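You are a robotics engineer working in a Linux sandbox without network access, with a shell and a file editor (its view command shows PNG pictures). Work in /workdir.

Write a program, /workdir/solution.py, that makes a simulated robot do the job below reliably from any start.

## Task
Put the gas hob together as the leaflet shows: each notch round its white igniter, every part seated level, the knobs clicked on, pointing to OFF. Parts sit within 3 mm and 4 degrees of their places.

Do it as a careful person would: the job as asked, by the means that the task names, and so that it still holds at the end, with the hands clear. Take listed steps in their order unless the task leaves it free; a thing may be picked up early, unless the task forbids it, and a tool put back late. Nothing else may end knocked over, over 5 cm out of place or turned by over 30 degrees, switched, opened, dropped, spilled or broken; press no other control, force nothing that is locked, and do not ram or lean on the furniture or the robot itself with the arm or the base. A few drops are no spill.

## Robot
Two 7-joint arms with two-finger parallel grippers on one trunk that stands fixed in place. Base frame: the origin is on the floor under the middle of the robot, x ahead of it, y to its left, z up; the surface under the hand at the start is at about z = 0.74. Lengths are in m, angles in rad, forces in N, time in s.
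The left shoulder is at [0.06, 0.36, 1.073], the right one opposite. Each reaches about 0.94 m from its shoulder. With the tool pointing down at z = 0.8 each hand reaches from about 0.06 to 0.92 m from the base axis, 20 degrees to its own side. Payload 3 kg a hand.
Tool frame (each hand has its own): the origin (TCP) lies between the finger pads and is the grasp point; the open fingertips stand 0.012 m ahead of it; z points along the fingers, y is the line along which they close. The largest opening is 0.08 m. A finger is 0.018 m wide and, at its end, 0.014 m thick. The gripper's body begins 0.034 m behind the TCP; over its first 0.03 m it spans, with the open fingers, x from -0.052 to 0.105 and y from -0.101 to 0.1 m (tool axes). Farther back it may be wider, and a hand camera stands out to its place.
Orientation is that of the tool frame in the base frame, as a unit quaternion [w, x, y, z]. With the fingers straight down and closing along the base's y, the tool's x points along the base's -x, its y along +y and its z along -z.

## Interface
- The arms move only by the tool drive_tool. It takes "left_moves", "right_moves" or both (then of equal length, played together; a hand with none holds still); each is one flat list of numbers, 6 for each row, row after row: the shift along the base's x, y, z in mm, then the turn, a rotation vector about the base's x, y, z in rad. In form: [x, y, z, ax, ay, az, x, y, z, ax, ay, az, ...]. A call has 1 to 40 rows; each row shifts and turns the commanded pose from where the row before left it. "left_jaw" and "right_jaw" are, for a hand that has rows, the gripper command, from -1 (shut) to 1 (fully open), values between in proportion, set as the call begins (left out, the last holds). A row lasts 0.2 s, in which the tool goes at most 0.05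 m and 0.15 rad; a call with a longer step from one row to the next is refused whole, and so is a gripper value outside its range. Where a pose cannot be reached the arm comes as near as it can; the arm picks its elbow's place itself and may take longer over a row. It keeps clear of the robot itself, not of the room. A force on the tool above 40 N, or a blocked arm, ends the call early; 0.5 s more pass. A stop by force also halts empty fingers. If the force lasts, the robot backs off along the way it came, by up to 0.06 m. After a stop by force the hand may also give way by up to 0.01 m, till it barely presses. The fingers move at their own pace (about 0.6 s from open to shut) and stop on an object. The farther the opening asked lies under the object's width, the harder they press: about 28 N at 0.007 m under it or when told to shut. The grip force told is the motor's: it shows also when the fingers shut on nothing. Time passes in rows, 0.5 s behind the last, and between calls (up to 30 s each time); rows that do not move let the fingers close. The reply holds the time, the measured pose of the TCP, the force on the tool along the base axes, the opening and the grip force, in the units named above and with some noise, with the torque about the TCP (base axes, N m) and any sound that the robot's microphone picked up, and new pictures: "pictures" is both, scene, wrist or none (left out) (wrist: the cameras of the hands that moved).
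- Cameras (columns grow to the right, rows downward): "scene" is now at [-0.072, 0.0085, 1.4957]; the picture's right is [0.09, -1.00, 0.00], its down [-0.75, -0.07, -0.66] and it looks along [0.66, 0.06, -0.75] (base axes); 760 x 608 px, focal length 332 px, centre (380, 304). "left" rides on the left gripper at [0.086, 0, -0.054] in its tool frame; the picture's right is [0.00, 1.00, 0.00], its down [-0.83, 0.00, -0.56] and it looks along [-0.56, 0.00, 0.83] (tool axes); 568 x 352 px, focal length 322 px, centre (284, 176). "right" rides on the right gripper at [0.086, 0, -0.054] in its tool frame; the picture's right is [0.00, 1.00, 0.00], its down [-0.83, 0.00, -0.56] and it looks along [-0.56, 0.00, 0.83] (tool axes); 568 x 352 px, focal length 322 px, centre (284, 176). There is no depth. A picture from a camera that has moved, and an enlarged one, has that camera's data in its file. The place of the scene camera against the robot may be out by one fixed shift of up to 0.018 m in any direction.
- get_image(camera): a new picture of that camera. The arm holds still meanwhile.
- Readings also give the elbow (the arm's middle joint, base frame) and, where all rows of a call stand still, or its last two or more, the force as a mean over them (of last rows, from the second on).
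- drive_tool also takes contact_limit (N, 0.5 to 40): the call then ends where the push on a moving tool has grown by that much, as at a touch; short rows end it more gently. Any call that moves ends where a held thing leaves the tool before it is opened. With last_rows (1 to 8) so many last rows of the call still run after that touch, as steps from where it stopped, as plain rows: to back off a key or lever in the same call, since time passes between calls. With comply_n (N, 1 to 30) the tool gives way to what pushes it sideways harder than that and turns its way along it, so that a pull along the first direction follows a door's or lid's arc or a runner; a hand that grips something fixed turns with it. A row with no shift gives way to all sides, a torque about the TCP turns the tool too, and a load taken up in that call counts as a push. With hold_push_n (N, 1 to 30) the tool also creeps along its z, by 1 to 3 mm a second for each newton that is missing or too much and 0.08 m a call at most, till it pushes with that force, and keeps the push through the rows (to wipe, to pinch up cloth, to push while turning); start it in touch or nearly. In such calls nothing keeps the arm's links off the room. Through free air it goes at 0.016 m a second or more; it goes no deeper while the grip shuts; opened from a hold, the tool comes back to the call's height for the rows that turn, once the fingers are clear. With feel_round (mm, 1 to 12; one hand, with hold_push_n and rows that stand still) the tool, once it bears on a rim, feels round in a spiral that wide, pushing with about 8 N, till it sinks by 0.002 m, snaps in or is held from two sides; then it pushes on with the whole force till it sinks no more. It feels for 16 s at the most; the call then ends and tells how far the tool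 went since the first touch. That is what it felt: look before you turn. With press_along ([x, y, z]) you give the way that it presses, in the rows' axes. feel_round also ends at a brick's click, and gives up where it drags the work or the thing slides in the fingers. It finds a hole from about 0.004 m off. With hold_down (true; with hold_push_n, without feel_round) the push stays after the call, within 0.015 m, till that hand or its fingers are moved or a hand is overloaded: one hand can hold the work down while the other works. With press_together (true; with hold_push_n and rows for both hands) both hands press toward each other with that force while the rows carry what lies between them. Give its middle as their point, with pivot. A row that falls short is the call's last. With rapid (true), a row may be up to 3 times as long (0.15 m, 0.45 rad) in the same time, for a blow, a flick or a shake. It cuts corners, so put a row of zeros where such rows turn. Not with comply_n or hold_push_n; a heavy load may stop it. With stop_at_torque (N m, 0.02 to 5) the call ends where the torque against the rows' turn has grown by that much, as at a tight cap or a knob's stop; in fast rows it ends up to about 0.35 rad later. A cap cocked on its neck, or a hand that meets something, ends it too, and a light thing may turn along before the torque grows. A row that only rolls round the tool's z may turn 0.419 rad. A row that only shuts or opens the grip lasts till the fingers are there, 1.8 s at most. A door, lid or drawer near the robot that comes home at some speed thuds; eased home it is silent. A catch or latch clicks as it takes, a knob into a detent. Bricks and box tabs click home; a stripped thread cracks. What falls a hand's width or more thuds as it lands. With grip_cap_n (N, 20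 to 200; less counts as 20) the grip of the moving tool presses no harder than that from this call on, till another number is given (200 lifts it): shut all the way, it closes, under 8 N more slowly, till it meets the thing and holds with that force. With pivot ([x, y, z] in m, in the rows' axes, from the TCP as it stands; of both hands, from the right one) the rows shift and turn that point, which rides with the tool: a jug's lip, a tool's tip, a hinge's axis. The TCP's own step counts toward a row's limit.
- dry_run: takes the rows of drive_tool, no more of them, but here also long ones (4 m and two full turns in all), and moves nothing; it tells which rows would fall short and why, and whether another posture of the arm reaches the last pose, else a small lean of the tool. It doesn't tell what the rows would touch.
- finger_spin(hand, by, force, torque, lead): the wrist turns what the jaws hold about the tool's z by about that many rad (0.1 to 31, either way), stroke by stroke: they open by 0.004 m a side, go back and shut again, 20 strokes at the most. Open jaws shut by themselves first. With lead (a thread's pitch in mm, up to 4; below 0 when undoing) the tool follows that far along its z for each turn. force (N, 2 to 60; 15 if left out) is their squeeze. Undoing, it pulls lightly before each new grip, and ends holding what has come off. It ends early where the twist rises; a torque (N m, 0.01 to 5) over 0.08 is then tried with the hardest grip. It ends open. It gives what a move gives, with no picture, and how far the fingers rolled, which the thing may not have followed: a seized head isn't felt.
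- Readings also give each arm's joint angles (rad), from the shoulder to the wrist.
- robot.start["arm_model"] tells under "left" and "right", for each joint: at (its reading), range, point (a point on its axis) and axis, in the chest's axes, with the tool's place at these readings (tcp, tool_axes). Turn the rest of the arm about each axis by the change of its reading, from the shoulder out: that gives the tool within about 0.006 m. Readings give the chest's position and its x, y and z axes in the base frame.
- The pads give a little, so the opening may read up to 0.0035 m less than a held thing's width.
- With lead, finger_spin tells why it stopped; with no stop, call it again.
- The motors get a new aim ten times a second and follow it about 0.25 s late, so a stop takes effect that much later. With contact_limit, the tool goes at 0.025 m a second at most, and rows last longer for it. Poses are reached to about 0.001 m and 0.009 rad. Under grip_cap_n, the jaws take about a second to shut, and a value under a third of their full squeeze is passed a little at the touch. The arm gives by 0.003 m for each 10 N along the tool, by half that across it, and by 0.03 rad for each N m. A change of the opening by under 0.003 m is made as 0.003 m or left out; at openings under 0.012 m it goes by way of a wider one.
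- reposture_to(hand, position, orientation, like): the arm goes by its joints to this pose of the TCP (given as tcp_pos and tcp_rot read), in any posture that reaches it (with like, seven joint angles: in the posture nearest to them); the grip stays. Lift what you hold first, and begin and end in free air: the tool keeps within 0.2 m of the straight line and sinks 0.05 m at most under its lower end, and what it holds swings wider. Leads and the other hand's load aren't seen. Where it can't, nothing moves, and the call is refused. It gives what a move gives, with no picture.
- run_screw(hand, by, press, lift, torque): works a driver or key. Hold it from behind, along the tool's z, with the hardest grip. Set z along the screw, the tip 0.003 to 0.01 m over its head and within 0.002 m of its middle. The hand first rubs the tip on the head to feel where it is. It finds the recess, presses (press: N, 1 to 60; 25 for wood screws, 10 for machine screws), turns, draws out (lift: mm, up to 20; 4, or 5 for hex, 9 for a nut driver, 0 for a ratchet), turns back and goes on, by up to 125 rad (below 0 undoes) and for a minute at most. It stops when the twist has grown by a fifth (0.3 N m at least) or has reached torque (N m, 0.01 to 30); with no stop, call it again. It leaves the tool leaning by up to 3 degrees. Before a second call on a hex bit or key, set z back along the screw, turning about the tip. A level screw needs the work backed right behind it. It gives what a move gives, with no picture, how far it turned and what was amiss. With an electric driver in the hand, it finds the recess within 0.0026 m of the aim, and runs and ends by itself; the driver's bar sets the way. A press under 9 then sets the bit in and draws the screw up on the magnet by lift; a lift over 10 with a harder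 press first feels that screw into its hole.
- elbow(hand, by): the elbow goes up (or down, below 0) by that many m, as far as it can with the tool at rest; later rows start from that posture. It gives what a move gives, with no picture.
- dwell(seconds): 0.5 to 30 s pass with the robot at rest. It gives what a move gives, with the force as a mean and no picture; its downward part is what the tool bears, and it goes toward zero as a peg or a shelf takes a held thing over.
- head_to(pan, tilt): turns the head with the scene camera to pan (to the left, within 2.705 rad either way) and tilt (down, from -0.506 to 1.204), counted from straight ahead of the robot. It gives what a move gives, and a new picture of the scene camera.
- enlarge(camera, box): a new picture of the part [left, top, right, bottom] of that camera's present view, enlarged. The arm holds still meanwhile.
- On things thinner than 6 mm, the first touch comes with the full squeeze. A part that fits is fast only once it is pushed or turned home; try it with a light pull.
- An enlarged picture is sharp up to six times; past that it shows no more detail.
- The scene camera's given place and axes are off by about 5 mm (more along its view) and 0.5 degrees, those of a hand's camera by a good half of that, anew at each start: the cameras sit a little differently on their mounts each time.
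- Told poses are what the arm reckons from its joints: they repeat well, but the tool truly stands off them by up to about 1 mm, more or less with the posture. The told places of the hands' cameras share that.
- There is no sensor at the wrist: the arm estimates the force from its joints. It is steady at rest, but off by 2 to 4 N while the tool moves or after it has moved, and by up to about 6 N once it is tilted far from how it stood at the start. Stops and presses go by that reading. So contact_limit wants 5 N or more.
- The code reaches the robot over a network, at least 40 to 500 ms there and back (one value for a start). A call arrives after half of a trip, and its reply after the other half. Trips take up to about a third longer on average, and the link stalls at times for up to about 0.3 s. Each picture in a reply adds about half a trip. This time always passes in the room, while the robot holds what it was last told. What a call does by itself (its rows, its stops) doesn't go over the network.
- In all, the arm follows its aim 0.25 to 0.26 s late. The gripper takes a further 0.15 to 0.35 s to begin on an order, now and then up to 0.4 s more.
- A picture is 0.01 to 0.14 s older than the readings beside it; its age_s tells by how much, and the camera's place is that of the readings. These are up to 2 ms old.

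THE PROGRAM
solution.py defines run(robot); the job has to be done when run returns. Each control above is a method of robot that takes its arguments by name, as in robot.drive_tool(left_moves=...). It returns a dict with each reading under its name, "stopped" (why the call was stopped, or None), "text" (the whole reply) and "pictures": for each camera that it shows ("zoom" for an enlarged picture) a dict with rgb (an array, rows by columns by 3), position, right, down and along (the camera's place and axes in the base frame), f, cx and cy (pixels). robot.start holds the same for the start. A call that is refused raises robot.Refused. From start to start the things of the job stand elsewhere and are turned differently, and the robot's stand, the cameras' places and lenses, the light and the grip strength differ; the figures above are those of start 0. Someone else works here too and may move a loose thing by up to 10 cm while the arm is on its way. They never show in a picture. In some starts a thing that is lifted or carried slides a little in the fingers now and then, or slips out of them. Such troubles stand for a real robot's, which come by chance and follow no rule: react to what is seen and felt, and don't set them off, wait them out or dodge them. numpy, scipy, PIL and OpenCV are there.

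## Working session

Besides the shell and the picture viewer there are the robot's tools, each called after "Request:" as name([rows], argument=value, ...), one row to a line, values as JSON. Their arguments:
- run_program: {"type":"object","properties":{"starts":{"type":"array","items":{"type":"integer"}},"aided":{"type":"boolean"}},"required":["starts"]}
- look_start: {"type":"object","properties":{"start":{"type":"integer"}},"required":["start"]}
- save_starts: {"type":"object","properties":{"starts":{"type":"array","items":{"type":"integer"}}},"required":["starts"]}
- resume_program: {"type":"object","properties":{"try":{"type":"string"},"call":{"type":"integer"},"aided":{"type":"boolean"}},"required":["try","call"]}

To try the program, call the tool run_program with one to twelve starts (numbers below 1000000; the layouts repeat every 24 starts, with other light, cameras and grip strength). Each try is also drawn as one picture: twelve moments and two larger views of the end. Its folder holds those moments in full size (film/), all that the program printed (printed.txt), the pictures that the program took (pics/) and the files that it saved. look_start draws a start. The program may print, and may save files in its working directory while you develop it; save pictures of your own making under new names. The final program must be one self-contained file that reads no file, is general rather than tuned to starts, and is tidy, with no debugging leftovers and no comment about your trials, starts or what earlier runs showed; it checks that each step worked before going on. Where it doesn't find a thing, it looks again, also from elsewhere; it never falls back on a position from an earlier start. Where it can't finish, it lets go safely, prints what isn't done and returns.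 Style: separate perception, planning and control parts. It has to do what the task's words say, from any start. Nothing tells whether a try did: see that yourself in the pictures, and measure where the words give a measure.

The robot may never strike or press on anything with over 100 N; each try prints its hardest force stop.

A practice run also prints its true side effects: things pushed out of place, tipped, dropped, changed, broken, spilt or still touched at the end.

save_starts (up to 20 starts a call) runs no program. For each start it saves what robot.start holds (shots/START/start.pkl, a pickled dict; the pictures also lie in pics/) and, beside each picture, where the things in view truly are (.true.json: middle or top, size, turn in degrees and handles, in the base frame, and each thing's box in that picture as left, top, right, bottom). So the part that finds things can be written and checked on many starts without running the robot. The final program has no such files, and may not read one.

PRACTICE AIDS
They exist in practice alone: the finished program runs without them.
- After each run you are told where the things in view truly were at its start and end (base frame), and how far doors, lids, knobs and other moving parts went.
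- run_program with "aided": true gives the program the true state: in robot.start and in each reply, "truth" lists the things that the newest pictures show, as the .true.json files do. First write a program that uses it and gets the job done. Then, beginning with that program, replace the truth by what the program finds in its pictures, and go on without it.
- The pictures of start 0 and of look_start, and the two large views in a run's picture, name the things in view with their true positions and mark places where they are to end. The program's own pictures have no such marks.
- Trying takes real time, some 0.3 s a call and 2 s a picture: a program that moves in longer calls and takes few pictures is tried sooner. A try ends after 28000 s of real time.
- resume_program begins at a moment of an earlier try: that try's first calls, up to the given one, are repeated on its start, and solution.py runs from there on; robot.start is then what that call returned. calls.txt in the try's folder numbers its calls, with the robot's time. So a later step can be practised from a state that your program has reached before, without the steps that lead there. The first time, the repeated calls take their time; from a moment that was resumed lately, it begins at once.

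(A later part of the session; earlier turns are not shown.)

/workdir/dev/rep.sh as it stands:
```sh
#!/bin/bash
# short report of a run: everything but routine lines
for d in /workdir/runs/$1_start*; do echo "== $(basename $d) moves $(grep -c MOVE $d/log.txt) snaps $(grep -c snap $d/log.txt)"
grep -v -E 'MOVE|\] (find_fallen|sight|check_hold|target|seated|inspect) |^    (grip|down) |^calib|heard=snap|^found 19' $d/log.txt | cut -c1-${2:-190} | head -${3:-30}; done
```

Request:
run_program(starts=[1,3,6,7], aided=true)

```text
start 1: the program ran to its end; ended at 1005 s after 522 calls; force stops 0; side effects: none; picture: runs/022_start1/film.png
truly, at the start (base frame, m): wok burner base middle [0.629, -0.222, 0.752], turned -55.0 degrees; brass flame ring middle [0.867, 0.641, 0.748], turned -105.0 degrees; black ring cap middle [0.633, 0.692, 0.745], turned -103.0 degrees; brass inner crown middle [0.457, -0.173, 0.749], turned -61.0 degrees; wok burner cap middle [0.445, -0.237, 0.746], turned -81.0 degrees; large burner crown middle [0.64, -0.365, 0.75], turned -128.0 degrees; large burner cap middle [0.767, -0.422, 0.746], turned -79.0 degrees; small burner crown middle [0.61, -0.48, 0.75], turned -129.0 degrees; small burner cap middle [0.89, -0.397, 0.746], turned -111.0 degrees; knob bezel middle [0.412, -0.304, 0.744], turned -81.0 degrees; knob bezel middle [0.412, -0.378, 0.744], turned -98.0 degrees; knob bezel middle [0.412, -0.495, 0.744], turned -88.0 degrees; large pan support middle [0.5, 0.457, 0.768], turned -80.0 degrees; small pan support middle [0.827, 0.461, 0.768], turned -90.0 degrees; small pan support middle [0.901, -0.235, 0.768], turned -99.0 degrees; coffee pot ring middle [0.472, 0.665, 0.746], turned -79.0 degrees
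truly, at the end (base frame, m): wok burner base middle [0.705, 0.201, 0.794], turned -90.0 degrees; brass flame ring middle [0.705, 0.2, 0.802], turned 13.0 degrees; black ring cap middle [0.705, 0.201, 0.809], turned -105.0 degrees; brass inner crown middle [0.705, 0.201, 0.807], turned 26.0 degrees; wok burner cap middle [0.705, 0.202, 0.817], turned -90.0 degrees; large burner crown middle [0.724, -0.015, 0.792], turned -90.0 degrees; large burner cap middle [0.724, -0.014, 0.802], turned 22.0 degrees; small burner crown middle [0.524, -0.015, 0.792], turned -90.0 degrees; small burner cap middle [0.523, -0.015, 0.802], turned 50.0 degrees; knob bezel middle [0.47, 0.2, 0.784], turned -61.0 degrees; knob bezel middle [0.47, 0.129, 0.784], turned -53.0 degrees; knob bezel middle [0.469, 0.269, 0.784], turned -84.0 degrees; large pan support middle [0.706, 0.201, 0.808], turned -180.0 degrees; small pan support middle [0.724, -0.015, 0.808], turned -90.0 degrees; small pan support middle [0.525, -0.015, 0.808], turned 0.0 degrees; coffee pot ring middle [0.524, -0.015, 0.835], turned -90.0 degrees

start 3: the program ran to its end; ended at 915 s after 479 calls; force stops 0; side effects: none; picture: runs/022_start3/film.png
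truly, at the start (base frame, m): wok burner base middle [0.626, -0.223, 0.752], turned -75.0 degrees; brass flame ring middle [0.784, 0.629, 0.748], turned -80.0 degrees; black ring cap middle [0.612, 0.672, 0.745], turned -87.0 degrees; brass inner crown middle [0.471, -0.162, 0.749], turned -90.0 degrees; wok burner cap middle [0.424, -0.252, 0.746], turned -83.0 degrees; large burner crown middle [0.64, -0.365, 0.75], turned -128.0 degrees; large burner cap middle [0.75, -0.416, 0.746], turned -83.0 degrees; small burner crown middle [0.646, -0.508, 0.75], turned -148.0 degrees; small burner cap middle [0.883, -0.396, 0.746], turned -104.0 degrees; knob bezel middle [0.496, -0.27, 0.744], turned -95.0 degrees; knob bezel middle [0.443, -0.349, 0.744], turned -103.0 degrees; knob bezel middle [0.398, -0.495, 0.744], turned -88.0 degrees; large pan support middle [0.504, 0.464, 0.768], turned -95.0 degrees; small pan support middle [0.722, 0.451, 0.768], turned -90.0 degrees; small pan support middle [0.856, -0.239, 0.768], turned -99.0 degrees; coffee pot ring middle [0.415, 0.676, 0.746], turned -85.0 degrees
truly, at the end (base frame, m): wok burner base middle [0.704, 0.199, 0.794], turned -90.0 degrees; brass flame ring middle [0.705, 0.2, 0.802], turned -143.0 degrees; black ring cap middle [0.705, 0.199, 0.809], turned -90.0 degrees; wok burner cap middle [0.704, 0.2, 0.817], turned -86.0 degrees; large burner crown middle [0.725, -0.015, 0.792], turned -90.0 degrees; large burner cap middle [0.725, -0.015, 0.802], turned 63.0 degrees; small burner crown middle [0.524, -0.015, 0.792], turned -90.0 degrees; small burner cap middle [0.524, -0.014, 0.802], turned -78.0 degrees; knob bezel middle [0.469, 0.2, 0.784], turned -50.0 degrees; knob bezel middle [0.47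, 0.271, 0.784], turned -103.0 degrees; knob bezel middle [0.47, 0.13, 0.784], turned -42.0 degrees; large pan support middle [0.705, 0.2, 0.808], turned -90.0 degrees; small pan support middle [0.725, -0.015, 0.808], turned -89.0 degrees; small pan support middle [0.525, -0.014, 0.808], turned -90.0 degrees; coffee pot ring middle [0.524, -0.015, 0.835], turned -90.0 degrees; control knob middle [0.47, 0.27, 0.8], turned -91.0 degrees

start 6: the program ran to its end; ended at 908 s after 460 calls; force stops 0; side effects: none; picture: runs/022_start6/film.png
truly, at the start (base frame, m): wok burner base middle [0.668, -0.186, 0.752], turned -79.0 degrees; brass flame ring middle [0.866, 0.697, 0.748], turned -119.0 degrees; black ring cap middle [0.666, 0.726, 0.745], turned -109.0 degrees; brass inner crown middle [0.55, -0.116, 0.749], turned -97.0 degrees; wok burner cap middle [0.497, -0.208, 0.746], turned -112.0 degrees; large burner crown middle [0.69, -0.315, 0.75], turned -128.0 degrees; large burner cap middle [0.809, -0.384, 0.746], turned -95.0 degrees; small burner crown middle [0.673, -0.454, 0.75], turned -136.0 degrees; small burner cap middle [0.905, -0.398, 0.746], turned -111.0 degrees; knob bezel middle [0.472, -0.293, 0.744], turned -104.0 degrees; knob bezel middle [0.507, -0.361, 0.744], turned -90.0 degrees; knob bezel middle [0.491, -0.472, 0.744], turned -68.0 degrees; large pan support middle [0.581, 0.494, 0.768], turned -87.0 degrees; small pan support middle [0.877, 0.504, 0.768], turned -101.0 degrees; small pan support middle [0.889, -0.201, 0.768], turned -100.0 degrees; coffee pot ring middle [0.469, 0.715, 0.746], turned -90.0 degrees
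truly, at the end (base frame, m): wok burner base middle [0.754, 0.249, 0.794], turned -90.0 degrees; brass flame ring middle [0.754, 0.25, 0.802], turned -3.0 degrees; black ring cap middle [0.755, 0.25, 0.809], turned -114.0 degrees; wok burner cap middle [0.755, 0.249, 0.817], turned -116.0 degrees; large burner crown middle [0.774, 0.035, 0.792], turned -90.0 degrees; large burner cap middle [0.775, 0.035, 0.802], turned -9.0 degrees; small burner crown middle [0.574, 0.035, 0.792], turned -89.0 degrees; small burner cap middle [0.574, 0.035, 0.802], turned -99.0 degrees; knob bezel middle [0.519, 0.32, 0.784], turned -74.0 degrees; knob bezel middle [0.519, 0.25, 0.784], turned -44.0 degrees; knob bezel middle [0.52, 0.18, 0.784], turned -23.0 degrees; large pan support middle [0.755, 0.251, 0.808], turned -90.0 degrees; small pan support middle [0.775, 0.035, 0.808], turned -90.0 degrees; small pan support middle [0.576, 0.035, 0.808], turned 0.0 degrees; coffee pot ring middle [0.576, 0.035, 0.835], turned -90.0 degrees; control knob middle [0.52, 0.32, 0.8], turned -91.0 degrees

start 7: the program ran to its end; ended at 843 s after 464 calls; force stops 0; side effects: none; picture: runs/022_start7/film.png
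truly, at the start (base frame, m): wok burner base middle [0.659, -0.227, 0.752], turned -81.0 degrees; brass flame ring middle [0.771, 0.672, 0.748], turned -106.0 degrees; black ring cap middle [0.611, 0.688, 0.745], turned -113.0 degrees; brass inner crown middle [0.453, -0.171, 0.749], turned -92.0 degrees; wok burner cap middle [0.519, -0.263, 0.746], turned -76.0 degrees; large burner crown middle [0.645, -0.368, 0.75], turned -99.0 degrees; large burner cap middle [0.764, -0.418, 0.746], turned -106.0 degrees; small burner crown middle [0.615, -0.469, 0.75], turned -117.0 degrees; small burner cap middle [0.934, -0.405, 0.746], turned -73.0 degrees; knob bezel middle [0.393, -0.239, 0.744], turned -87.0 degrees; knob bezel middle [0.439, -0.325, 0.744], turned -108.0 degrees; knob bezel middle [0.401, -0.448, 0.744], turned -92.0 degrees; large pan support middle [0.541, 0.456, 0.768], turned -97.0 degrees; small pan support middle [0.759, 0.465, 0.768], turned -87.0 degrees; small pan support middle [0.845, -0.245, 0.768], turned -94.0 degrees; coffee pot ring middle [0.46, 0.646, 0.746], turned -108.0 degrees
truly, at the end (base frame, m): wok burner base middle [0.705, 0.201, 0.794], turned -91.0 degrees; brass flame ring middle [0.705, 0.201, 0.802], turned -81.0 degrees; black ring cap middle [0.705, 0.199, 0.809], turned -101.0 degrees; wok burner cap middle [0.705, 0.199, 0.817], turned -49.0 degrees; large burner crown middle [0.724, -0.015, 0.792], turned -90.0 degrees; large burner cap middle [0.724, -0.016, 0.802], turned -95.0 degrees; small burner crown middle [0.525, -0.015, 0.792], turned -90.0 degrees; small burner cap middle [0.524, -0.015, 0.802], turned 133.0 degrees; knob bezel middle [0.469, 0.269, 0.784], turned -87.0 degrees; knob bezel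 middle [0.469, 0.199, 0.784], turned -63.0 degrees; knob bezel middle [0.469, 0.129, 0.784], turned -47.0 degrees; large pan support middle [0.706, 0.2, 0.808], turned -90.0 degrees; small pan support middle [0.725, -0.016, 0.808], turned -90.0 degrees; small pan support middle [0.525, -0.015, 0.808], turned -90.0 degrees; coffee pot ring middle [0.525, -0.015, 0.835], turned -90.0 degrees; control knob middle [0.47, 0.2, 0.8], turned -90.0 degrees
```

```bash
cd /workdir; dev/rep.sh 022 150 40; grep -h "seated confirm control_knob" runs/022*/log.txt | cut -c1-150
```

```text
== 022_start1 moves 23 snaps 3
    [25] REPOSTURE left [-0.524, -0.319, -0.024, 2.208, -0.012, 1.253, -0.541]
Setback with the small burner crown: the fingers met something on their way to the small burner crown.
Setback with the small burner crown: the small burner crown isn't where it was.
TRACE small burner crown 610.8 -479.4 739.8 y-27.8 t0.0 -> 651.0 -443.4 740.1 y-30.1 t0.1
    [127] REPOSTURE right [-0.466, -0.394, 0.012, 2.278, 0.002, 1.258, -0.457]
    [220] drive_tool row 3 (left hand): the held thing left the tool heard=None open 30.8 57.7
Setback with the wok burner cap: the wok burner cap left the hand.
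TRACE wok burner cap 705.1 198.6 817.8 y-3.6 t0.0 -> 705.7 201.7 811.1 y0.0 t0.4
    [420] REPOSTURE right [-0.468, -0.396, 0.012, 2.279, 0.003, 1.255, -0.459]
    [463] REPOSTURE left [-0.527, -0.319, -0.023, 2.208, -0.007, 1.253, -0.545]
    [486] REPOSTURE right [-0.478, -0.393, 0.023, 2.276, 0.005, 1.26, -0.459]
The hob is put together.
ERR -0.0,1.0 -1.0,0.0 -1.0,0.0 -0.0,0.0 -0.0,1.0 -0.0,1.0 -0.0,2.0 -1.0,1.0 -2.0,0.0 -1.0,-1.0 -0.0,0.0 -0.0,-1.0 1.0,1.0 -1.0,0.0 0.0,0.0 -1.0,0.0
END cpu 85
== 022_start3 moves 20 snaps 3
    [28] REPOSTURE left [-0.579, -0.318, 0.026, 2.208, 0.009, 1.25, -0.555]
NUDGE [ 1.6 -0. ]
Setback with the left knob: the control knob isn't where it was.
    [308] REPOSTURE right [-0.466, -0.394, 0.01, 2.278, 0.003, 1.257, -0.456]
TRACE control knob 536.6 -345.2 739.9 y22.5 t0.1 -> 614.3 -292.1 740.2 y25.4 t0.0
    [378] REPOSTURE right [-0.466, -0.394, 0.012, 2.278, 0.002, 1.26, -0.456]
    [421] REPOSTURE left [-0.569, -0.318, 0.016, 2.206, 0.009, 1.253, -0.553]
    [475] REPOSTURE right [-0.461, -0.393, 0.005, 2.276, 0.007, 1.258, -0.461]
The hob is put together.
ERR -1.0,-1.0 -0.0,0.0 -1.0,0.0 -0.0,0.0 -1.0,0.0 -0.0,-1.0 -1.0,0.0 -0.0,0.0 -1.0,1.0 -0.0,1.0 -1.0,0.0 -0.0,0.0 -0.0,0.0 -0.0,0.0 -0.0,0.0 0.0,1.0 -
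END cpu 79
== 022_start6 moves 20 snaps 3
    [25] REPOSTURE left [-0.569, -0.319, 0.014, 2.21, 0.003, 1.25, -0.557]
    [75] REPOSTURE left [-0.581, -0.319, 0.026, 2.21, 0.01, 1.25, -0.559]
    [237] REPOSTURE right [-0.468, -0.394, 0.01, 2.278, 0.007, 1.258, -0.461]
    [322] REPOSTURE left [-0.574, -0.318, 0.023, 2.206, 0.003, 1.255, -0.55]
    [460] REPOSTURE left [-0.576, -0.319, 0.023, 2.211, 0.005, 1.25, -0.559]
The hob is put together.
ERR -1.0,-1.0 -1.0,0.0 -1.0,0.0 -1.0,0.0 -0.0,-1.0 -0.0,0.0 -0.0,-1.0 -0.0,0.0 -1.0,0.0 -1.0,0.0 -1.0,0.0 -0.0,0.0 -0.0,1.0 -0.0,0.0 1.0,0.0 1.0,0.0
END cpu 66
== 022_start7 moves 19 snaps 3
    [2] REPOSTURE left [-0.569, -0.321, 0.014, 2.21, 0.007, 1.25, -0.56]
NUDGE [ 0.5 -1.6]
    [364] REPOSTURE right [-0.468, -0.393, 0.012, 2.276, 0.003, 1.257, -0.459]
    [407] REPOSTURE left [-0.572, -0.321, 0.019, 2.211, 0.005, 1.248, -0.553]
The hob is put together.
ERR -0.0,1.0 -1.0,0.0 0.0,0.0 -0.0,1.0 -0.0,0.0 -0.0,-1.0 -0.0,-1.0 -1.0,-1.0 -1.0,0.0 -1.0,-1.0 -1.0,-1.0 -1.0,-1.0 1.0,0.0 -0.0,-1.0 0.0,0.0 0.0,0.0
END cpu 73
    [374] seated confirm control_knob q0.66 (0.66 0.66) s0.75 d 0.2 0.1 0.1 -0.0 -0.1 -0.2 
    [396] seated confirm control_knob q0.67 (0.67 0.66) s0.75 d 0.2 0.1 0.1 -0.0 -0.1 0.2 
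    [417] seated confirm control_knob q0.62 (0.62 0.62) s0.75 d 0.4 -0.2 0.1 0.0 -0.0 -0.2 
    [334] seated confirm control_knob q0.57 (0.57 0.57) s0.76 d 0.3 0.4 -0.1 -0.0 0.0 0.2 
    [355] seated confirm control_knob q0.55 (0.55 0.55) s0.76 d 0.4 0.1 -0.0 -0.0 -0.0 0.2 
    [375] seated confirm control_knob q0.57 (0.57 0.57) s0.76 d 0.5 -0.1 0.0 0.0 -0.1 -0.6 
    [319] seated confirm control_knob q0.54 (0.54 0.54) s0.71 d -0.0 -0.4 0.1 0.1 -0.1 -1.2 
    [343] seated confirm control_knob q0.68 (0.68 0.68) s0.76 d 0.4 0.2 -0.0 -0.0 -0.1 0.2 
    [364] seated confirm control_knob q0.65 (0.65 0.65) s0.76 d 0.4 0.0 0.0 -0.0 -0.1 -0.3 
    [320] seated confirm control_knob q0.69 (0.69 0.68) s0.76 d 0.4 0.3 0.1 0.0 -0.1 0.3 
    [341] seated confirm control_knob q0.68 (0.68 0.69) s0.75 d 0.4 0.1 0.1 -0.1 -0.1 0.1 
    [361] seated confirm control_knob q0.68 (0.68 0.67) s0.75 d 0.5 -0.1 0.1 -0.0 -0.1 -0.1 
```

View /workdir/runs/022_start1/film.png

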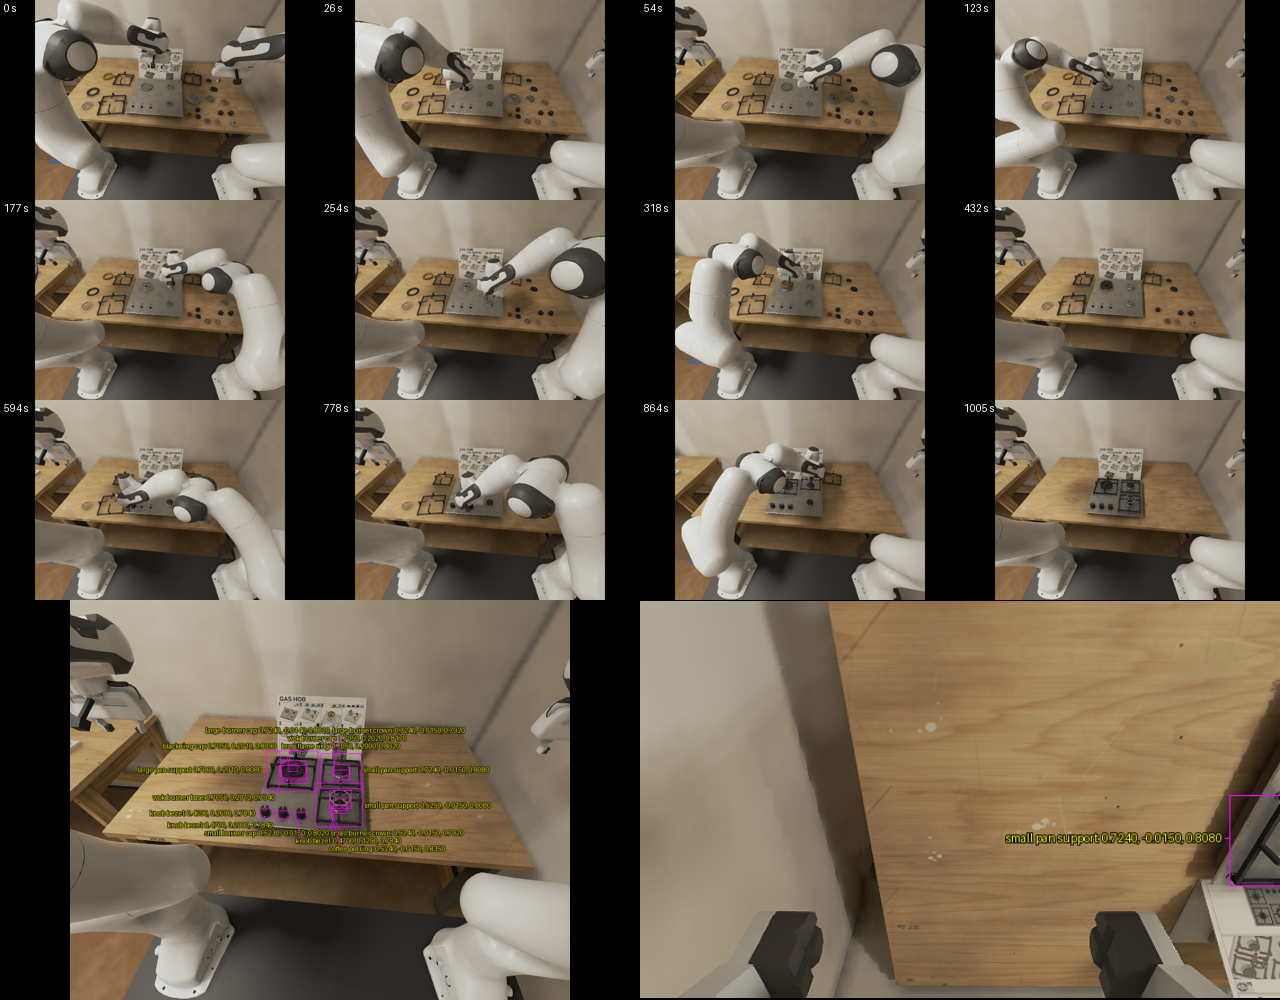

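```bash
cd /workdir; cp -r src dev/src_022
```

```text
(no output)
```

Request:
run_program(starts=[8,10,11,12,13,14,15,16,17,18,19,20], aided=true)

```text
start 8: the program ran to its end; ended at 844 s after 456 calls; force stops 1, the hardest at 40 N; side effects: none; picture: runs/023_start8/film.png
truly, at the start (base frame, m): wok burner base middle [0.626, -0.128, 0.752], turned -69.0 degrees; brass flame ring middle [0.81, 0.737, 0.748], turned -105.0 degrees; black ring cap middle [0.635, 0.788, 0.745], turned -99.0 degrees; brass inner crown middle [0.498, -0.065, 0.749], turned -81.0 degrees; wok burner cap middle [0.422, -0.17, 0.746], turned -91.0 degrees; large burner crown middle [0.64, -0.265, 0.75], turned -128.0 degrees; large burner cap middle [0.759, -0.308, 0.746], turned -85.0 degrees; small burner crown middle [0.618, -0.388, 0.75], turned -91.0 degrees; small burner cap middle [0.862, -0.341, 0.746], turned -61.0 degrees; knob bezel middle [0.397, -0.231, 0.744], turned -84.0 degrees; knob bezel middle [0.435, -0.31, 0.744], turned -118.0 degrees; knob bezel middle [0.432, -0.403, 0.744], turned -78.0 degrees; large pan support middle [0.485, 0.554, 0.768], turned -95.0 degrees; small pan support middle [0.719, 0.563, 0.768], turned -90.0 degrees; small pan support middle [0.844, -0.136, 0.768], turned -82.0 degrees; coffee pot ring middle [0.42, 0.771, 0.746], turned -105.0 degrees
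truly, at the end (base frame, m): wok burner base middle [0.704, 0.3, 0.794], turned -90.0 degrees; brass flame ring middle [0.704, 0.3, 0.802], turned -16.0 degrees; black ring cap middle [0.704, 0.299, 0.809], turned -90.0 degrees; wok burner cap middle [0.705, 0.3, 0.817], turned -33.0 degrees; large burner crown middle [0.725, 0.085, 0.792], turned -90.0 degrees; large burner cap middle [0.725, 0.085, 0.802], turned -74.0 degrees; small burner crown middle [0.524, 0.085, 0.792], turned -90.0 degrees; small burner cap middle [0.524, 0.085, 0.802], turned -49.0 degrees; knob bezel middle [0.469, 0.37, 0.784], turned -70.0 degrees; knob bezel middle [0.469, 0.3, 0.784], turned -134.0 degrees; knob bezel middle [0.469, 0.23, 0.784], turned -45.0 degrees; large pan support middle [0.705, 0.3, 0.808], turned -90.0 degrees; small pan support middle [0.726, 0.084, 0.808], turned -90.0 degrees; small pan support middle [0.525, 0.085, 0.808], turned 0.0 degrees; coffee pot ring middle [0.524, 0.085, 0.835], turned -90.0 degrees; control knob middle [0.47, 0.37, 0.8], turned -91.0 degrees

start 10: the program did not end by itself; ended at 70 s after 37 calls; force stops 0; side effects: none; picture: runs/023_start10/film.png
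truly, at the start (base frame, m): wok burner base middle [0.615, -0.129, 0.752], turned -57.0 degrees; brass flame ring middle [0.807, 0.763, 0.748], turned -85.0 degrees; black ring cap middle [0.596, 0.789, 0.745], turned -75.0 degrees; brass inner crown middle [0.444, -0.057, 0.749], turned -82.0 degrees; wok burner cap middle [0.481, -0.146, 0.746], turned -117.0 degrees; large burner crown middle [0.64, -0.265, 0.75], turned -128.0 degrees; large burner cap middle [0.76, -0.317, 0.746], turned -100.0 degrees; small burner crown middle [0.635, -0.384, 0.75], turned -115.0 degrees; small burner cap middle [0.86, -0.311, 0.746], turned -73.0 degrees; knob bezel middle [0.433, -0.241, 0.744], turned -102.0 degrees; knob bezel middle [0.42, -0.319, 0.744], turned -80.0 degrees; knob bezel middle [0.401, -0.405, 0.744], turned -93.0 degrees; large pan support middle [0.54, 0.546, 0.768], turned -90.0 degrees; small pan support middle [0.758, 0.559, 0.768], turned -90.0 degrees; small pan support middle [0.825, -0.15, 0.768], turned -108.0 degrees; coffee pot ring middle [0.427, 0.734, 0.746], turned -59.0 degrees
truly, at the end (base frame, m): wok burner base middle [0.615, -0.129, 0.752], turned -57.0 degrees; brass flame ring middle [0.807, 0.763, 0.748], turned -85.0 degrees; black ring cap middle [0.596, 0.789, 0.745], turned -75.0 degrees; brass inner crown middle [0.444, -0.057, 0.749], turned -82.0 degrees; wok burner cap middle [0.481, -0.146, 0.746], turned -117.0 degrees; large burner crown middle [0.64, -0.265, 0.75], turned -128.0 degrees; large burner cap middle [0.76, -0.317, 0.746], turned -100.0 degrees; small burner crown middle [0.635, -0.384, 0.75], turned -115.0 degrees; small burner cap middle [0.86, -0.311, 0.746], turned -73.0 degrees; knob bezel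 middle [0.433, -0.241, 0.744], turned -102.0 degrees; knob bezel middle [0.42, -0.319, 0.744], turned -80.0 degrees; knob bezel middle [0.401, -0.405, 0.744], turned -93.0 degrees; large pan support middle [0.54, 0.546, 0.768], turned -90.0 degrees; small pan support middle [0.758, 0.559, 0.768], turned -90.0 degrees; small pan support middle [0.825, -0.15, 0.768], turned -108.0 degrees; coffee pot ring middle [0.427, 0.734, 0.746], turned -59.0 degrees

start 11: the program ran to its end; ended at 958 s after 526 calls; force stops 1, the hardest at 40 N; side effects: none; picture: runs/023_start11/film.png
truly, at the start (base frame, m): wok burner base middle [0.611, -0.224, 0.752], turned -65.0 degrees; brass flame ring middle [0.771, 0.635, 0.748], turned -79.0 degrees; black ring cap middle [0.602, 0.653, 0.745], turned -101.0 degrees; brass inner crown middle [0.42, -0.171, 0.749], turned -61.0 degrees; wok burner cap middle [0.439, -0.234, 0.746], turned -89.0 degrees; large burner crown middle [0.639, -0.366, 0.75], turned -118.0 degrees; large burner cap middle [0.767, -0.431, 0.746], turned -84.0 degrees; small burner crown middle [0.622, -0.507, 0.75], turned -128.0 degrees; small burner cap middle [0.93, -0.41, 0.746], turned -114.0 degrees; knob bezel middle [0.446, -0.304, 0.744], turned -84.0 degrees; knob bezel middle [0.436, -0.377, 0.744], turned -97.0 degrees; knob bezel middle [0.432, -0.5, 0.744], turned -110.0 degrees; large pan support middle [0.501, 0.464, 0.768], turned -86.0 degrees; small pan support middle [0.777, 0.451, 0.768], turned -102.0 degrees; small pan support middle [0.873, -0.263, 0.768], turned -86.0 degrees; coffee pot ring middle [0.453, 0.667, 0.746], turned -88.0 degrees
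truly, at the end (base frame, m): wok burner base middle [0.705, 0.199, 0.794], turned -90.0 degrees; brass flame ring middle [0.705, 0.199, 0.802], turned -67.0 degrees; black ring cap middle [0.704, 0.2, 0.809], turned -89.0 degrees; wok burner cap middle [0.705, 0.2, 0.817], turned -63.0 degrees; large burner crown middle [0.724, -0.015, 0.792], turned -90.0 degrees; large burner cap middle [0.724, -0.015, 0.802], turned 124.0 degrees; small burner crown middle [0.525, -0.015, 0.792], turned -90.0 degrees; small burner cap middle [0.525, -0.015, 0.802], turned 93.0 degrees; knob bezel middle [0.47, 0.13, 0.784], turned -39.0 degrees; knob bezel middle [0.469, 0.199, 0.784], turned -67.0 degrees; knob bezel middle [0.469, 0.27, 0.784], turned -109.0 degrees; large pan support middle [0.705, 0.2, 0.808], turned -90.0 degrees; small pan support middle [0.525, -0.015, 0.808], turned -90.0 degrees; small pan support middle [0.725, -0.015, 0.808], turned 0.0 degrees; coffee pot ring middle [0.524, -0.015, 0.835], turned -90.0 degrees; control knob middle [0.47, 0.27, 0.8], turned -91.0 degrees

start 12: the program ran to its end; ended at 804 s after 460 calls; force stops 1, the hardest at 40 N; side effects: none; picture: runs/023_start12/film.png
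truly, at the start (base frame, m): wok burner base middle [0.635, -0.125, 0.752], turned -77.0 degrees; brass flame ring middle [0.796, 0.747, 0.748], turned -97.0 degrees; black ring cap middle [0.643, 0.793, 0.745], turned -80.0 degrees; brass inner crown middle [0.429, -0.076, 0.749], turned -123.0 degrees; wok burner cap middle [0.442, -0.155, 0.746], turned -119.0 degrees; large burner crown middle [0.64, -0.265, 0.75], turned -128.0 degrees; large burner cap middle [0.744, -0.308, 0.746], turned -92.0 degrees; small burner crown middle [0.646, -0.384, 0.75], turned -105.0 degrees; small burner cap middle [0.891, -0.322, 0.746], turned -66.0 degrees; knob bezel middle [0.412, -0.246, 0.744], turned -94.0 degrees; knob bezel middle [0.43, -0.308, 0.744], turned -89.0 degrees; knob bezel middle [0.39, -0.412, 0.744], turned -90.0 degrees; large pan support middle [0.475, 0.557, 0.768], turned -94.0 degrees; small pan support middle [0.762, 0.564, 0.768], turned -84.0 degrees; small pan support middle [0.857, -0.157, 0.768], turned -80.0 degrees; coffee pot ring middle [0.506, 0.762, 0.746], turned -75.0 degrees
truly, at the end (base frame, m): wok burner base middle [0.704, 0.301, 0.794], turned -90.0 degrees; brass flame ring middle [0.704, 0.301, 0.802], turned -8.0 degrees; black ring cap middle [0.704, 0.301, 0.809], turned -83.0 degrees; wok burner cap middle [0.705, 0.301, 0.817], turned -93.0 degrees; large burner crown middle [0.724, 0.085, 0.792], turned -90.0 degrees; large burner cap middle [0.725, 0.085, 0.802], turned -82.0 degrees; small burner crown middle [0.525, 0.085, 0.792], turned -90.0 degrees; small burner cap middle [0.526, 0.085, 0.802], turned -85.0 degrees; knob bezel middle [0.469, 0.37, 0.784], turned -64.0 degrees; knob bezel middle [0.469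, 0.3, 0.784], turned -104.0 degrees; knob bezel middle [0.47, 0.229, 0.784], turned -60.0 degrees; large pan support middle [0.705, 0.3, 0.808], turned 180.0 degrees; small pan support middle [0.726, 0.086, 0.808], turned -90.0 degrees; small pan support middle [0.525, 0.085, 0.808], turned 0.0 degrees; coffee pot ring middle [0.524, 0.084, 0.835], turned -90.0 degrees; control knob middle [0.47, 0.37, 0.8], turned -90.0 degrees

start 13: the program ran to its end; ended at 1021 s after 569 calls; force stops 0; side effects: none; picture: runs/023_start13/film.png
truly, at the start (base frame, m): wok burner base middle [0.634, -0.133, 0.752], turned -61.0 degrees; brass flame ring middle [0.853, 0.701, 0.748], turned -77.0 degrees; black ring cap middle [0.643, 0.789, 0.745], turned -80.0 degrees; brass inner crown middle [0.421, -0.083, 0.749], turned -116.0 degrees; wok burner cap middle [0.512, -0.063, 0.746], turned -81.0 degrees; large burner crown middle [0.64, -0.265, 0.75], turned -128.0 degrees; large burner cap middle [0.751, -0.331, 0.746], turned -89.0 degrees; small burner crown middle [0.666, -0.375, 0.75], turned -94.0 degrees; small burner cap middle [0.925, -0.307, 0.746], turned -65.0 degrees; knob bezel middle [0.479, -0.154, 0.744], turned -83.0 degrees; knob bezel middle [0.415, -0.239, 0.744], turned -65.0 degrees; knob bezel middle [0.403, -0.401, 0.744], turned -82.0 degrees; large pan support middle [0.518, 0.561, 0.768], turned -97.0 degrees; small pan support middle [0.753, 0.527, 0.768], turned -88.0 degrees; small pan support middle [0.878, -0.162, 0.768], turned -85.0 degrees; coffee pot ring middle [0.448, 0.766, 0.746], turned -105.0 degrees
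truly, at the end (base frame, m): wok burner base middle [0.705, 0.301, 0.794], turned -90.0 degrees; brass flame ring middle [0.705, 0.3, 0.802], turned 40.0 degrees; black ring cap middle [0.704, 0.3, 0.809], turned -83.0 degrees; brass inner crown middle [0.704, 0.301, 0.807], turned -51.0 degrees; wok burner cap middle [0.704, 0.3, 0.817], turned 5.0 degrees; large burner crown middle [0.724, 0.085, 0.792], turned -90.0 degrees; large burner cap middle [0.725, 0.084, 0.802], turned -78.0 degrees; small burner crown middle [0.524, 0.084, 0.792], turned -90.0 degrees; small burner cap middle [0.525, 0.084, 0.802], turned -128.0 degrees; knob bezel middle [0.469, 0.37, 0.784], turned -77.0 degrees; knob bezel middle [0.469, 0.3, 0.784], turned -94.0 degrees; knob bezel middle [0.469, 0.231, 0.784], turned 0.0 degrees; large pan support middle [0.706, 0.3, 0.808], turned -90.0 degrees; small pan support middle [0.725, 0.085, 0.808], turned -90.0 degrees; small pan support middle [0.525, 0.085, 0.808], turned 0.0 degrees; coffee pot ring middle [0.524, 0.085, 0.835], turned -91.0 degrees

start 14: the program ran to its end; ended at 946 s after 450 calls; force stops 0; side effects: none; picture: runs/023_start14/film.png
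truly, at the start (base frame, m): wok burner base middle [0.679, -0.185, 0.752], turned -71.0 degrees; brass flame ring middle [0.815, 0.712, 0.748], turned -77.0 degrees; black ring cap middle [0.66, 0.716, 0.745], turned -72.0 degrees; brass inner crown middle [0.466, -0.135, 0.749], turned -55.0 degrees; wok burner cap middle [0.552, -0.126, 0.746], turned -88.0 degrees; large burner crown middle [0.69, -0.315, 0.75], turned -128.0 degrees; large burner cap middle [0.799, -0.348, 0.746], turned -95.0 degrees; small burner crown middle [0.819, -0.439, 0.75], turned -98.0 degrees; small burner cap middle [0.924, -0.4, 0.746], turned -111.0 degrees; knob bezel middle [0.494, -0.221, 0.744], turned -111.0 degrees; knob bezel middle [0.487, -0.35, 0.744], turned -81.0 degrees; knob bezel middle [0.472, -0.428, 0.744], turned -77.0 degrees; large pan support middle [0.577, 0.51, 0.768], turned -87.0 degrees; small pan support middle [0.805, 0.497, 0.768], turned -75.0 degrees; small pan support middle [0.877, -0.194, 0.768], turned -95.0 degrees; coffee pot ring middle [0.479, 0.691, 0.746], turned -88.0 degrees
truly, at the end (base frame, m): wok burner base middle [0.754, 0.249, 0.794], turned -90.0 degrees; brass flame ring middle [0.755, 0.25, 0.802], turned -51.0 degrees; black ring cap middle [0.754, 0.249, 0.809], turned -76.0 degrees; wok burner cap middle [0.755, 0.25, 0.817], turned -16.0 degrees; large burner crown middle [0.774, 0.036, 0.792], turned -90.0 degrees; large burner cap middle [0.774, 0.035, 0.802], turned 6.0 degrees; small burner crown middle [0.574, 0.035, 0.792], turned -90.0 degrees; small burner cap middle [0.575, 0.034, 0.802], turned 95.0 degrees; knob bezel middle [0.52, 0.32, 0.784], turned -111.0 degrees; knob bezel middle [0.52, 0.249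, 0.784], turned -35.0 degrees; knob bezel middle [0.52, 0.179, 0.784], turned -32.0 degrees; large pan support middle [0.755, 0.25, 0.808], turned -90.0 degrees; small pan support middle [0.776, 0.034, 0.808], turned -90.0 degrees; small pan support middle [0.575, 0.034, 0.808], turned 0.0 degrees; coffee pot ring middle [0.575, 0.035, 0.835], turned -91.0 degrees; control knob middle [0.52, 0.32, 0.8], turned -91.0 degrees

start 15: the program ran to its end; ended at 1015 s after 466 calls; force stops 0; side effects: none; picture: runs/023_start15/film.png
truly, at the start (base frame, m): wok burner base middle [0.616, -0.143, 0.752], turned -95.0 degrees; brass flame ring middle [0.761, 0.763, 0.748], turned -96.0 degrees; black ring cap middle [0.597, 0.749, 0.745], turned -96.0 degrees; brass inner crown middle [0.413, -0.083, 0.749], turned -78.0 degrees; wok burner cap middle [0.494, -0.17, 0.746], turned -93.0 degrees; large burner crown middle [0.64, -0.265, 0.75], turned -128.0 degrees; large burner cap middle [0.76, -0.298, 0.746], turned -91.0 degrees; small burner crown middle [0.613, -0.369, 0.75], turned -122.0 degrees; small burner cap middle [0.866, -0.338, 0.746], turned -87.0 degrees; knob bezel middle [0.409, -0.209, 0.744], turned -76.0 degrees; knob bezel middle [0.431, -0.308, 0.744], turned -103.0 degrees; knob bezel middle [0.433, -0.406, 0.744], turned -105.0 degrees; large pan support middle [0.557, 0.565, 0.768], turned -89.0 degrees; small pan support middle [0.787, 0.561, 0.768], turned -76.0 degrees; small pan support middle [0.83, -0.143, 0.768], turned -104.0 degrees; coffee pot ring middle [0.445, 0.765, 0.746], turned -102.0 degrees
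truly, at the end (base frame, m): wok burner base middle [0.704, 0.301, 0.794], turned -91.0 degrees; brass flame ring middle [0.704, 0.3, 0.802], turned -72.0 degrees; black ring cap middle [0.705, 0.3, 0.809], turned -101.0 degrees; wok burner cap middle [0.705, 0.301, 0.817], turned -97.0 degrees; large burner crown middle [0.725, 0.085, 0.792], turned -90.0 degrees; large burner cap middle [0.725, 0.084, 0.802], turned -80.0 degrees; small burner crown middle [0.525, 0.085, 0.792], turned -90.0 degrees; small burner cap middle [0.524, 0.085, 0.802], turned -75.0 degrees; knob bezel middle [0.47, 0.37, 0.784], turned -75.0 degrees; knob bezel middle [0.469, 0.301, 0.784], turned -118.0 degrees; knob bezel middle [0.469, 0.23, 0.784], turned -75.0 degrees; large pan support middle [0.705, 0.3, 0.808], turned -90.0 degrees; small pan support middle [0.725, 0.085, 0.808], turned -90.0 degrees; small pan support middle [0.524, 0.085, 0.808], turned 90.0 degrees; coffee pot ring middle [0.523, 0.085, 0.835], turned -90.0 degrees; control knob middle [0.47, 0.37, 0.8], turned -91.0 degrees

start 16: the program ran to its end; ended at 912 s after 487 calls; force stops 0; side effects: none; picture: runs/023_start16/film.png
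truly, at the start (base frame, m): wok burner base middle [0.615, -0.227, 0.752], turned -65.0 degrees; brass flame ring middle [0.807, 0.675, 0.748], turned -88.0 degrees; black ring cap middle [0.602, 0.676, 0.745], turned -101.0 degrees; brass inner crown middle [0.424, -0.179, 0.749], turned -89.0 degrees; wok burner cap middle [0.473, -0.243, 0.746], turned -105.0 degrees; large burner crown middle [0.64, -0.365, 0.75], turned -128.0 degrees; large burner cap middle [0.758, -0.398, 0.746], turned -70.0 degrees; small burner crown middle [0.64, -0.485, 0.75], turned -120.0 degrees; small burner cap middle [0.876, -0.385, 0.746], turned -80.0 degrees; knob bezel middle [0.403, -0.29, 0.744], turned -82.0 degrees; knob bezel middle [0.414, -0.416, 0.744], turned -73.0 degrees; knob bezel middle [0.447, -0.49, 0.744], turned -107.0 degrees; large pan support middle [0.539, 0.456, 0.768], turned -95.0 degrees; small pan support middle [0.792, 0.471, 0.768], turned -89.0 degrees; small pan support middle [0.838, -0.236, 0.768], turned -97.0 degrees; coffee pot ring middle [0.444, 0.666, 0.746], turned -81.0 degrees
truly, at the end (base frame, m): wok burner base middle [0.705, 0.199, 0.794], turned -91.0 degrees; brass flame ring middle [0.704, 0.199, 0.802], turned -62.0 degrees; black ring cap middle [0.705, 0.199, 0.809], turned -90.0 degrees; wok burner cap middle [0.705, 0.201, 0.817], turned -106.0 degrees; large burner crown middle [0.725, -0.016, 0.792], turned -90.0 degrees; large burner cap middle [0.725, -0.015, 0.802], turned -59.0 degrees; small burner crown middle [0.525, -0.015, 0.792], turned -90.0 degrees; small burner cap middle [0.526, -0.016, 0.802], turned -54.0 degrees; knob bezel middle [0.469, 0.13, 0.784], turned -112.0 degrees; knob bezel middle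 [0.469, 0.2, 0.784], turned -29.0 degrees; knob bezel middle [0.469, 0.27, 0.784], turned -107.0 degrees; large pan support middle [0.706, 0.201, 0.808], turned -90.0 degrees; small pan support middle [0.725, -0.016, 0.808], turned 180.0 degrees; small pan support middle [0.525, -0.015, 0.808], turned -90.0 degrees; coffee pot ring middle [0.525, -0.014, 0.835], turned -90.0 degrees; control knob middle [0.47, 0.27, 0.8], turned -90.0 degrees

start 17: the program did not end by itself; ended at 66 s after 37 calls; force stops 0; side effects: none; picture: runs/023_start17/film.png
truly, at the start (base frame, m): wok burner base middle [0.641, -0.222, 0.752], turned -59.0 degrees; brass flame ring middle [0.784, 0.676, 0.748], turned -52.0 degrees; black ring cap middle [0.617, 0.689, 0.745], turned -99.0 degrees; brass inner crown middle [0.475, -0.182, 0.749], turned -86.0 degrees; wok burner cap middle [0.408, -0.263, 0.746], turned -98.0 degrees; large burner crown middle [0.619, -0.365, 0.75], turned -150.0 degrees; large burner cap middle [0.753, -0.44, 0.746], turned -106.0 degrees; small burner crown middle [0.622, -0.515, 0.75], turned -95.0 degrees; small burner cap middle [0.904, -0.403, 0.746], turned -98.0 degrees; knob bezel middle [0.408, -0.345, 0.744], turned -91.0 degrees; knob bezel middle [0.441, -0.411, 0.744], turned -84.0 degrees; knob bezel middle [0.435, -0.48, 0.744], turned -89.0 degrees; large pan support middle [0.517, 0.451, 0.768], turned -94.0 degrees; small pan support middle [0.829, 0.457, 0.768], turned -85.0 degrees; small pan support middle [0.857, -0.245, 0.768], turned -98.0 degrees; coffee pot ring middle [0.472, 0.659, 0.746], turned -76.0 degrees
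truly, at the end (base frame, m): wok burner base middle [0.641, -0.222, 0.752], turned -59.0 degrees; brass flame ring middle [0.784, 0.676, 0.748], turned -52.0 degrees; black ring cap middle [0.617, 0.689, 0.745], turned -99.0 degrees; brass inner crown middle [0.475, -0.182, 0.749], turned -86.0 degrees; wok burner cap middle [0.408, -0.263, 0.746], turned -98.0 degrees; large burner crown middle [0.619, -0.365, 0.75], turned -150.0 degrees; large burner cap middle [0.753, -0.44, 0.746], turned -106.0 degrees; small burner crown middle [0.622, -0.515, 0.75], turned -95.0 degrees; small burner cap middle [0.904, -0.403, 0.746], turned -98.0 degrees; knob bezel middle [0.408, -0.345, 0.744], turned -91.0 degrees; knob bezel middle [0.441, -0.411, 0.744], turned -84.0 degrees; knob bezel middle [0.435, -0.48, 0.744], turned -89.0 degrees; large pan support middle [0.517, 0.451, 0.768], turned -94.0 degrees; small pan support middle [0.829, 0.457, 0.768], turned -85.0 degrees; small pan support middle [0.857, -0.245, 0.768], turned -98.0 degrees; coffee pot ring middle [0.472, 0.659, 0.746], turned -76.0 degrees

start 18: the program ran to its end; ended at 800 s after 448 calls; force stops 0; side effects: none; picture: runs/023_start18/film.png
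truly, at the start (base frame, m): wok burner base middle [0.649, -0.228, 0.752], turned -60.0 degrees; brass flame ring middle [0.81, 0.663, 0.748], turned -112.0 degrees; black ring cap middle [0.645, 0.693, 0.745], turned -89.0 degrees; brass inner crown middle [0.446, -0.181, 0.749], turned -116.0 degrees; wok burner cap middle [0.518, -0.266, 0.746], turned -78.0 degrees; large burner crown middle [0.64, -0.365, 0.75], turned -128.0 degrees; large burner cap middle [0.753, -0.424, 0.746], turned -87.0 degrees; small burner crown middle [0.651, -0.511, 0.75], turned -132.0 degrees; small burner cap middle [0.886, -0.448, 0.746], turned -71.0 degrees; knob bezel middle [0.448, -0.347, 0.744], turned -81.0 degrees; knob bezel middle [0.433, -0.421, 0.744], turned -90.0 degrees; knob bezel middle [0.403, -0.498, 0.744], turned -74.0 degrees; large pan support middle [0.536, 0.458, 0.768], turned -97.0 degrees; small pan support middle [0.868, 0.436, 0.768], turned -88.0 degrees; small pan support middle [0.897, -0.25, 0.768], turned -74.0 degrees; coffee pot ring middle [0.467, 0.682, 0.746], turned -126.0 degrees
truly, at the end (base frame, m): wok burner base middle [0.705, 0.201, 0.794], turned -90.0 degrees; brass flame ring middle [0.704, 0.201, 0.802], turned -87.0 degrees; black ring cap middle [0.704, 0.2, 0.809], turned -94.0 degrees; wok burner cap middle [0.705, 0.201, 0.817], turned -52.0 degrees; large burner crown middle [0.725, -0.015, 0.792], turned -91.0 degrees; large burner cap middle [0.725, -0.015, 0.802], turned -61.0 degrees; small burner crown middle [0.525, -0.015, 0.792], turned -90.0 degrees; small burner cap middle [0.525, -0.015, 0.802], turned 135.0 degrees; knob bezel middle [0.469, 0.2, 0.784], turned -36.0 degrees; knob bezel middle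 [0.469, 0.269, 0.784], turned -91.0 degrees; knob bezel middle [0.469, 0.129, 0.784], turned -29.0 degrees; large pan support middle [0.705, 0.2, 0.808], turned -90.0 degrees; small pan support middle [0.724, -0.015, 0.808], turned -90.0 degrees; small pan support middle [0.525, -0.015, 0.808], turned 0.0 degrees; coffee pot ring middle [0.524, -0.015, 0.835], turned -90.0 degrees; control knob middle [0.47, 0.13, 0.8], turned -90.0 degrees

start 19: the program did not end by itself; ended at 86 s after 40 calls; force stops 0; side effects: none; picture: runs/023_start19/film.png
truly, at the start (base frame, m): wok burner base middle [0.612, -0.226, 0.752], turned -75.0 degrees; brass flame ring middle [0.816, 0.669, 0.748], turned -108.0 degrees; black ring cap middle [0.593, 0.642, 0.745], turned -83.0 degrees; brass inner crown middle [0.464, -0.182, 0.749], turned -72.0 degrees; wok burner cap middle [0.397, -0.175, 0.746], turned -105.0 degrees; large burner crown middle [0.666, -0.367, 0.75], turned -110.0 degrees; large burner cap middle [0.766, -0.441, 0.746], turned -87.0 degrees; small burner crown middle [0.643, -0.478, 0.75], turned -87.0 degrees; small burner cap middle [0.904, -0.411, 0.746], turned -69.0 degrees; knob bezel middle [0.429, -0.263, 0.744], turned -83.0 degrees; knob bezel middle [0.426, -0.398, 0.744], turned -125.0 degrees; knob bezel middle [0.436, -0.512, 0.744], turned -103.0 degrees; large pan support middle [0.528, 0.45, 0.768], turned -95.0 degrees; small pan support middle [0.814, 0.446, 0.768], turned -85.0 degrees; small pan support middle [0.851, -0.243, 0.768], turned -78.0 degrees; coffee pot ring middle [0.429, 0.65, 0.746], turned -124.0 degrees
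truly, at the end (base frame, m): wok burner base middle [0.612, -0.226, 0.752], turned -75.0 degrees; brass flame ring middle [0.816, 0.669, 0.748], turned -108.0 degrees; black ring cap middle [0.593, 0.642, 0.745], turned -83.0 degrees; brass inner crown middle [0.464, -0.182, 0.749], turned -72.0 degrees; wok burner cap middle [0.397, -0.175, 0.746], turned -105.0 degrees; large burner crown middle [0.666, -0.367, 0.75], turned -110.0 degrees; large burner cap middle [0.766, -0.441, 0.746], turned -87.0 degrees; small burner crown middle [0.643, -0.478, 0.75], turned -87.0 degrees; small burner cap middle [0.904, -0.411, 0.746], turned -69.0 degrees; knob bezel middle [0.429, -0.263, 0.744], turned -83.0 degrees; knob bezel middle [0.426, -0.398, 0.744], turned -125.0 degrees; knob bezel middle [0.436, -0.512, 0.744], turned -103.0 degrees; large pan support middle [0.528, 0.45, 0.768], turned -95.0 degrees; small pan support middle [0.814, 0.446, 0.768], turned -85.0 degrees; small pan support middle [0.851, -0.243, 0.768], turned -78.0 degrees; coffee pot ring middle [0.429, 0.65, 0.746], turned -124.0 degrees

start 20: the program ran to its end; ended at 859 s after 490 calls; force stops 0; side effects: none; picture: runs/023_start20/film.png
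truly, at the start (base frame, m): wok burner base middle [0.621, -0.234, 0.752], turned -63.0 degrees; brass flame ring middle [0.773, 0.663, 0.748], turned -109.0 degrees; black ring cap middle [0.607, 0.666, 0.745], turned -112.0 degrees; brass inner crown middle [0.497, -0.181, 0.749], turned -79.0 degrees; wok burner cap middle [0.472, -0.25, 0.746], turned -107.0 degrees; large burner crown middle [0.64, -0.365, 0.75], turned -128.0 degrees; large burner cap middle [0.754, -0.426, 0.746], turned -73.0 degrees; small burner crown middle [0.633, -0.495, 0.75], turned -132.0 degrees; small burner cap middle [0.878, -0.388, 0.746], turned -97.0 degrees; knob bezel middle [0.402, -0.32, 0.744], turned -74.0 degrees; knob bezel middle [0.402, -0.399, 0.744], turned -96.0 degrees; knob bezel middle [0.447, -0.486, 0.744], turned -69.0 degrees; large pan support middle [0.505, 0.452, 0.768], turned -96.0 degrees; small pan support middle [0.848, 0.449, 0.768], turned -81.0 degrees; small pan support middle [0.839, -0.243, 0.768], turned -99.0 degrees; coffee pot ring middle [0.455, 0.626, 0.746], turned -95.0 degrees
truly, at the end (base frame, m): wok burner base middle [0.705, 0.199, 0.794], turned -90.0 degrees; brass flame ring middle [0.705, 0.2, 0.802], turned -97.0 degrees; black ring cap middle [0.705, 0.2, 0.809], turned -115.0 degrees; wok burner cap middle [0.705, 0.2, 0.817], turned -81.0 degrees; large burner crown middle [0.725, -0.015, 0.792], turned -90.0 degrees; large burner cap middle [0.726, -0.015, 0.802], turned 73.0 degrees; small burner crown middle [0.525, -0.015, 0.792], turned -90.0 degrees; small burner cap middle [0.525, -0.015, 0.802], turned -71.0 degrees; knob bezel middle [0.47, 0.199, 0.784], turned -30.0 degrees; knob bezel middle [0.469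, 0.13, 0.784], turned -51.0 degrees; knob bezel middle [0.47, 0.269, 0.784], turned -70.0 degrees; large pan support middle [0.706, 0.2, 0.808], turned -90.0 degrees; small pan support middle [0.525, -0.015, 0.808], turned -90.0 degrees; small pan support middle [0.725, -0.016, 0.808], turned -90.0 degrees; coffee pot ring middle [0.525, -0.016, 0.835], turned -90.0 degrees; control knob middle [0.47, 0.27, 0.8], turned -90.0 degrees
```

```bash
cd /workdir; for s in 10 17 19; do echo "-- $s"; cat runs/023_start$s/printed.txt | tail -5; cat runs/023_start$s/log.txt | cut -c1-150; tail -2 runs/023_start$s/calls.txt; done; free -m; cat /sys/fs/cgroup/memory.max /sys/fs/cgroup/memory.peak /sys/fs/cgroup/memory.events 2>/dev/null; df -h /workdir | tail -1
```

```text
-- 10
calib left -3.5 -2.6 4.0 0.1 -0.1 -0.0 | 620.8 199.5 780.4 y-0.0 t0.0
    [25] REPOSTURE left [-0.578, -0.318, 0.024, 2.208, 0.003, 1.253, -0.552]
calib right 1.0 0.1 3.7 -0.3 -0.1 -0.0 | 620.5 200.5 780.7 y-0.1 t0.0
36 68.3 s drive_tool
37 69.7 s drive_tool
-- 17
calib left 2.0 0.6 1.6 -0.0 0.1 0.0 | 619.4 98.2 780.7 y-0.3 t0.0
    [25] REPOSTURE left [-0.525, -0.321, -0.021, 2.211, -0.012, 1.248, -0.539]
calib right -0.6 -1.7 2.5 -0.3 -0.3 -0.2 | 619.9 100.1 780.6 y0.1 t0.0
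36 64.5 s drive_tool
37 65.7 s drive_tool
-- 19
calib left -0.3 -0.2 1.2 0.1 0.1 0.0 | 620.7 100.3 780.7 y0.3 t0.0
    [27] REPOSTURE left [-0.574, -0.319, 0.019, 2.21, 0.007, 1.25, -0.555]
calib right 3.1 -2.4 -4.1 0.0 -0.0 -0.1 | 621.0 99.8 780.3 y-0.4 t0.0
39 84.5 s drive_tool
40 86.0 s drive_tool
               total        used        free      shared  buff/cache   available
Mem:            3984         363        3612          13         234        3621
Swap:              0           0           0
/dev/vda        252G  3.2G   78G   4% /
```

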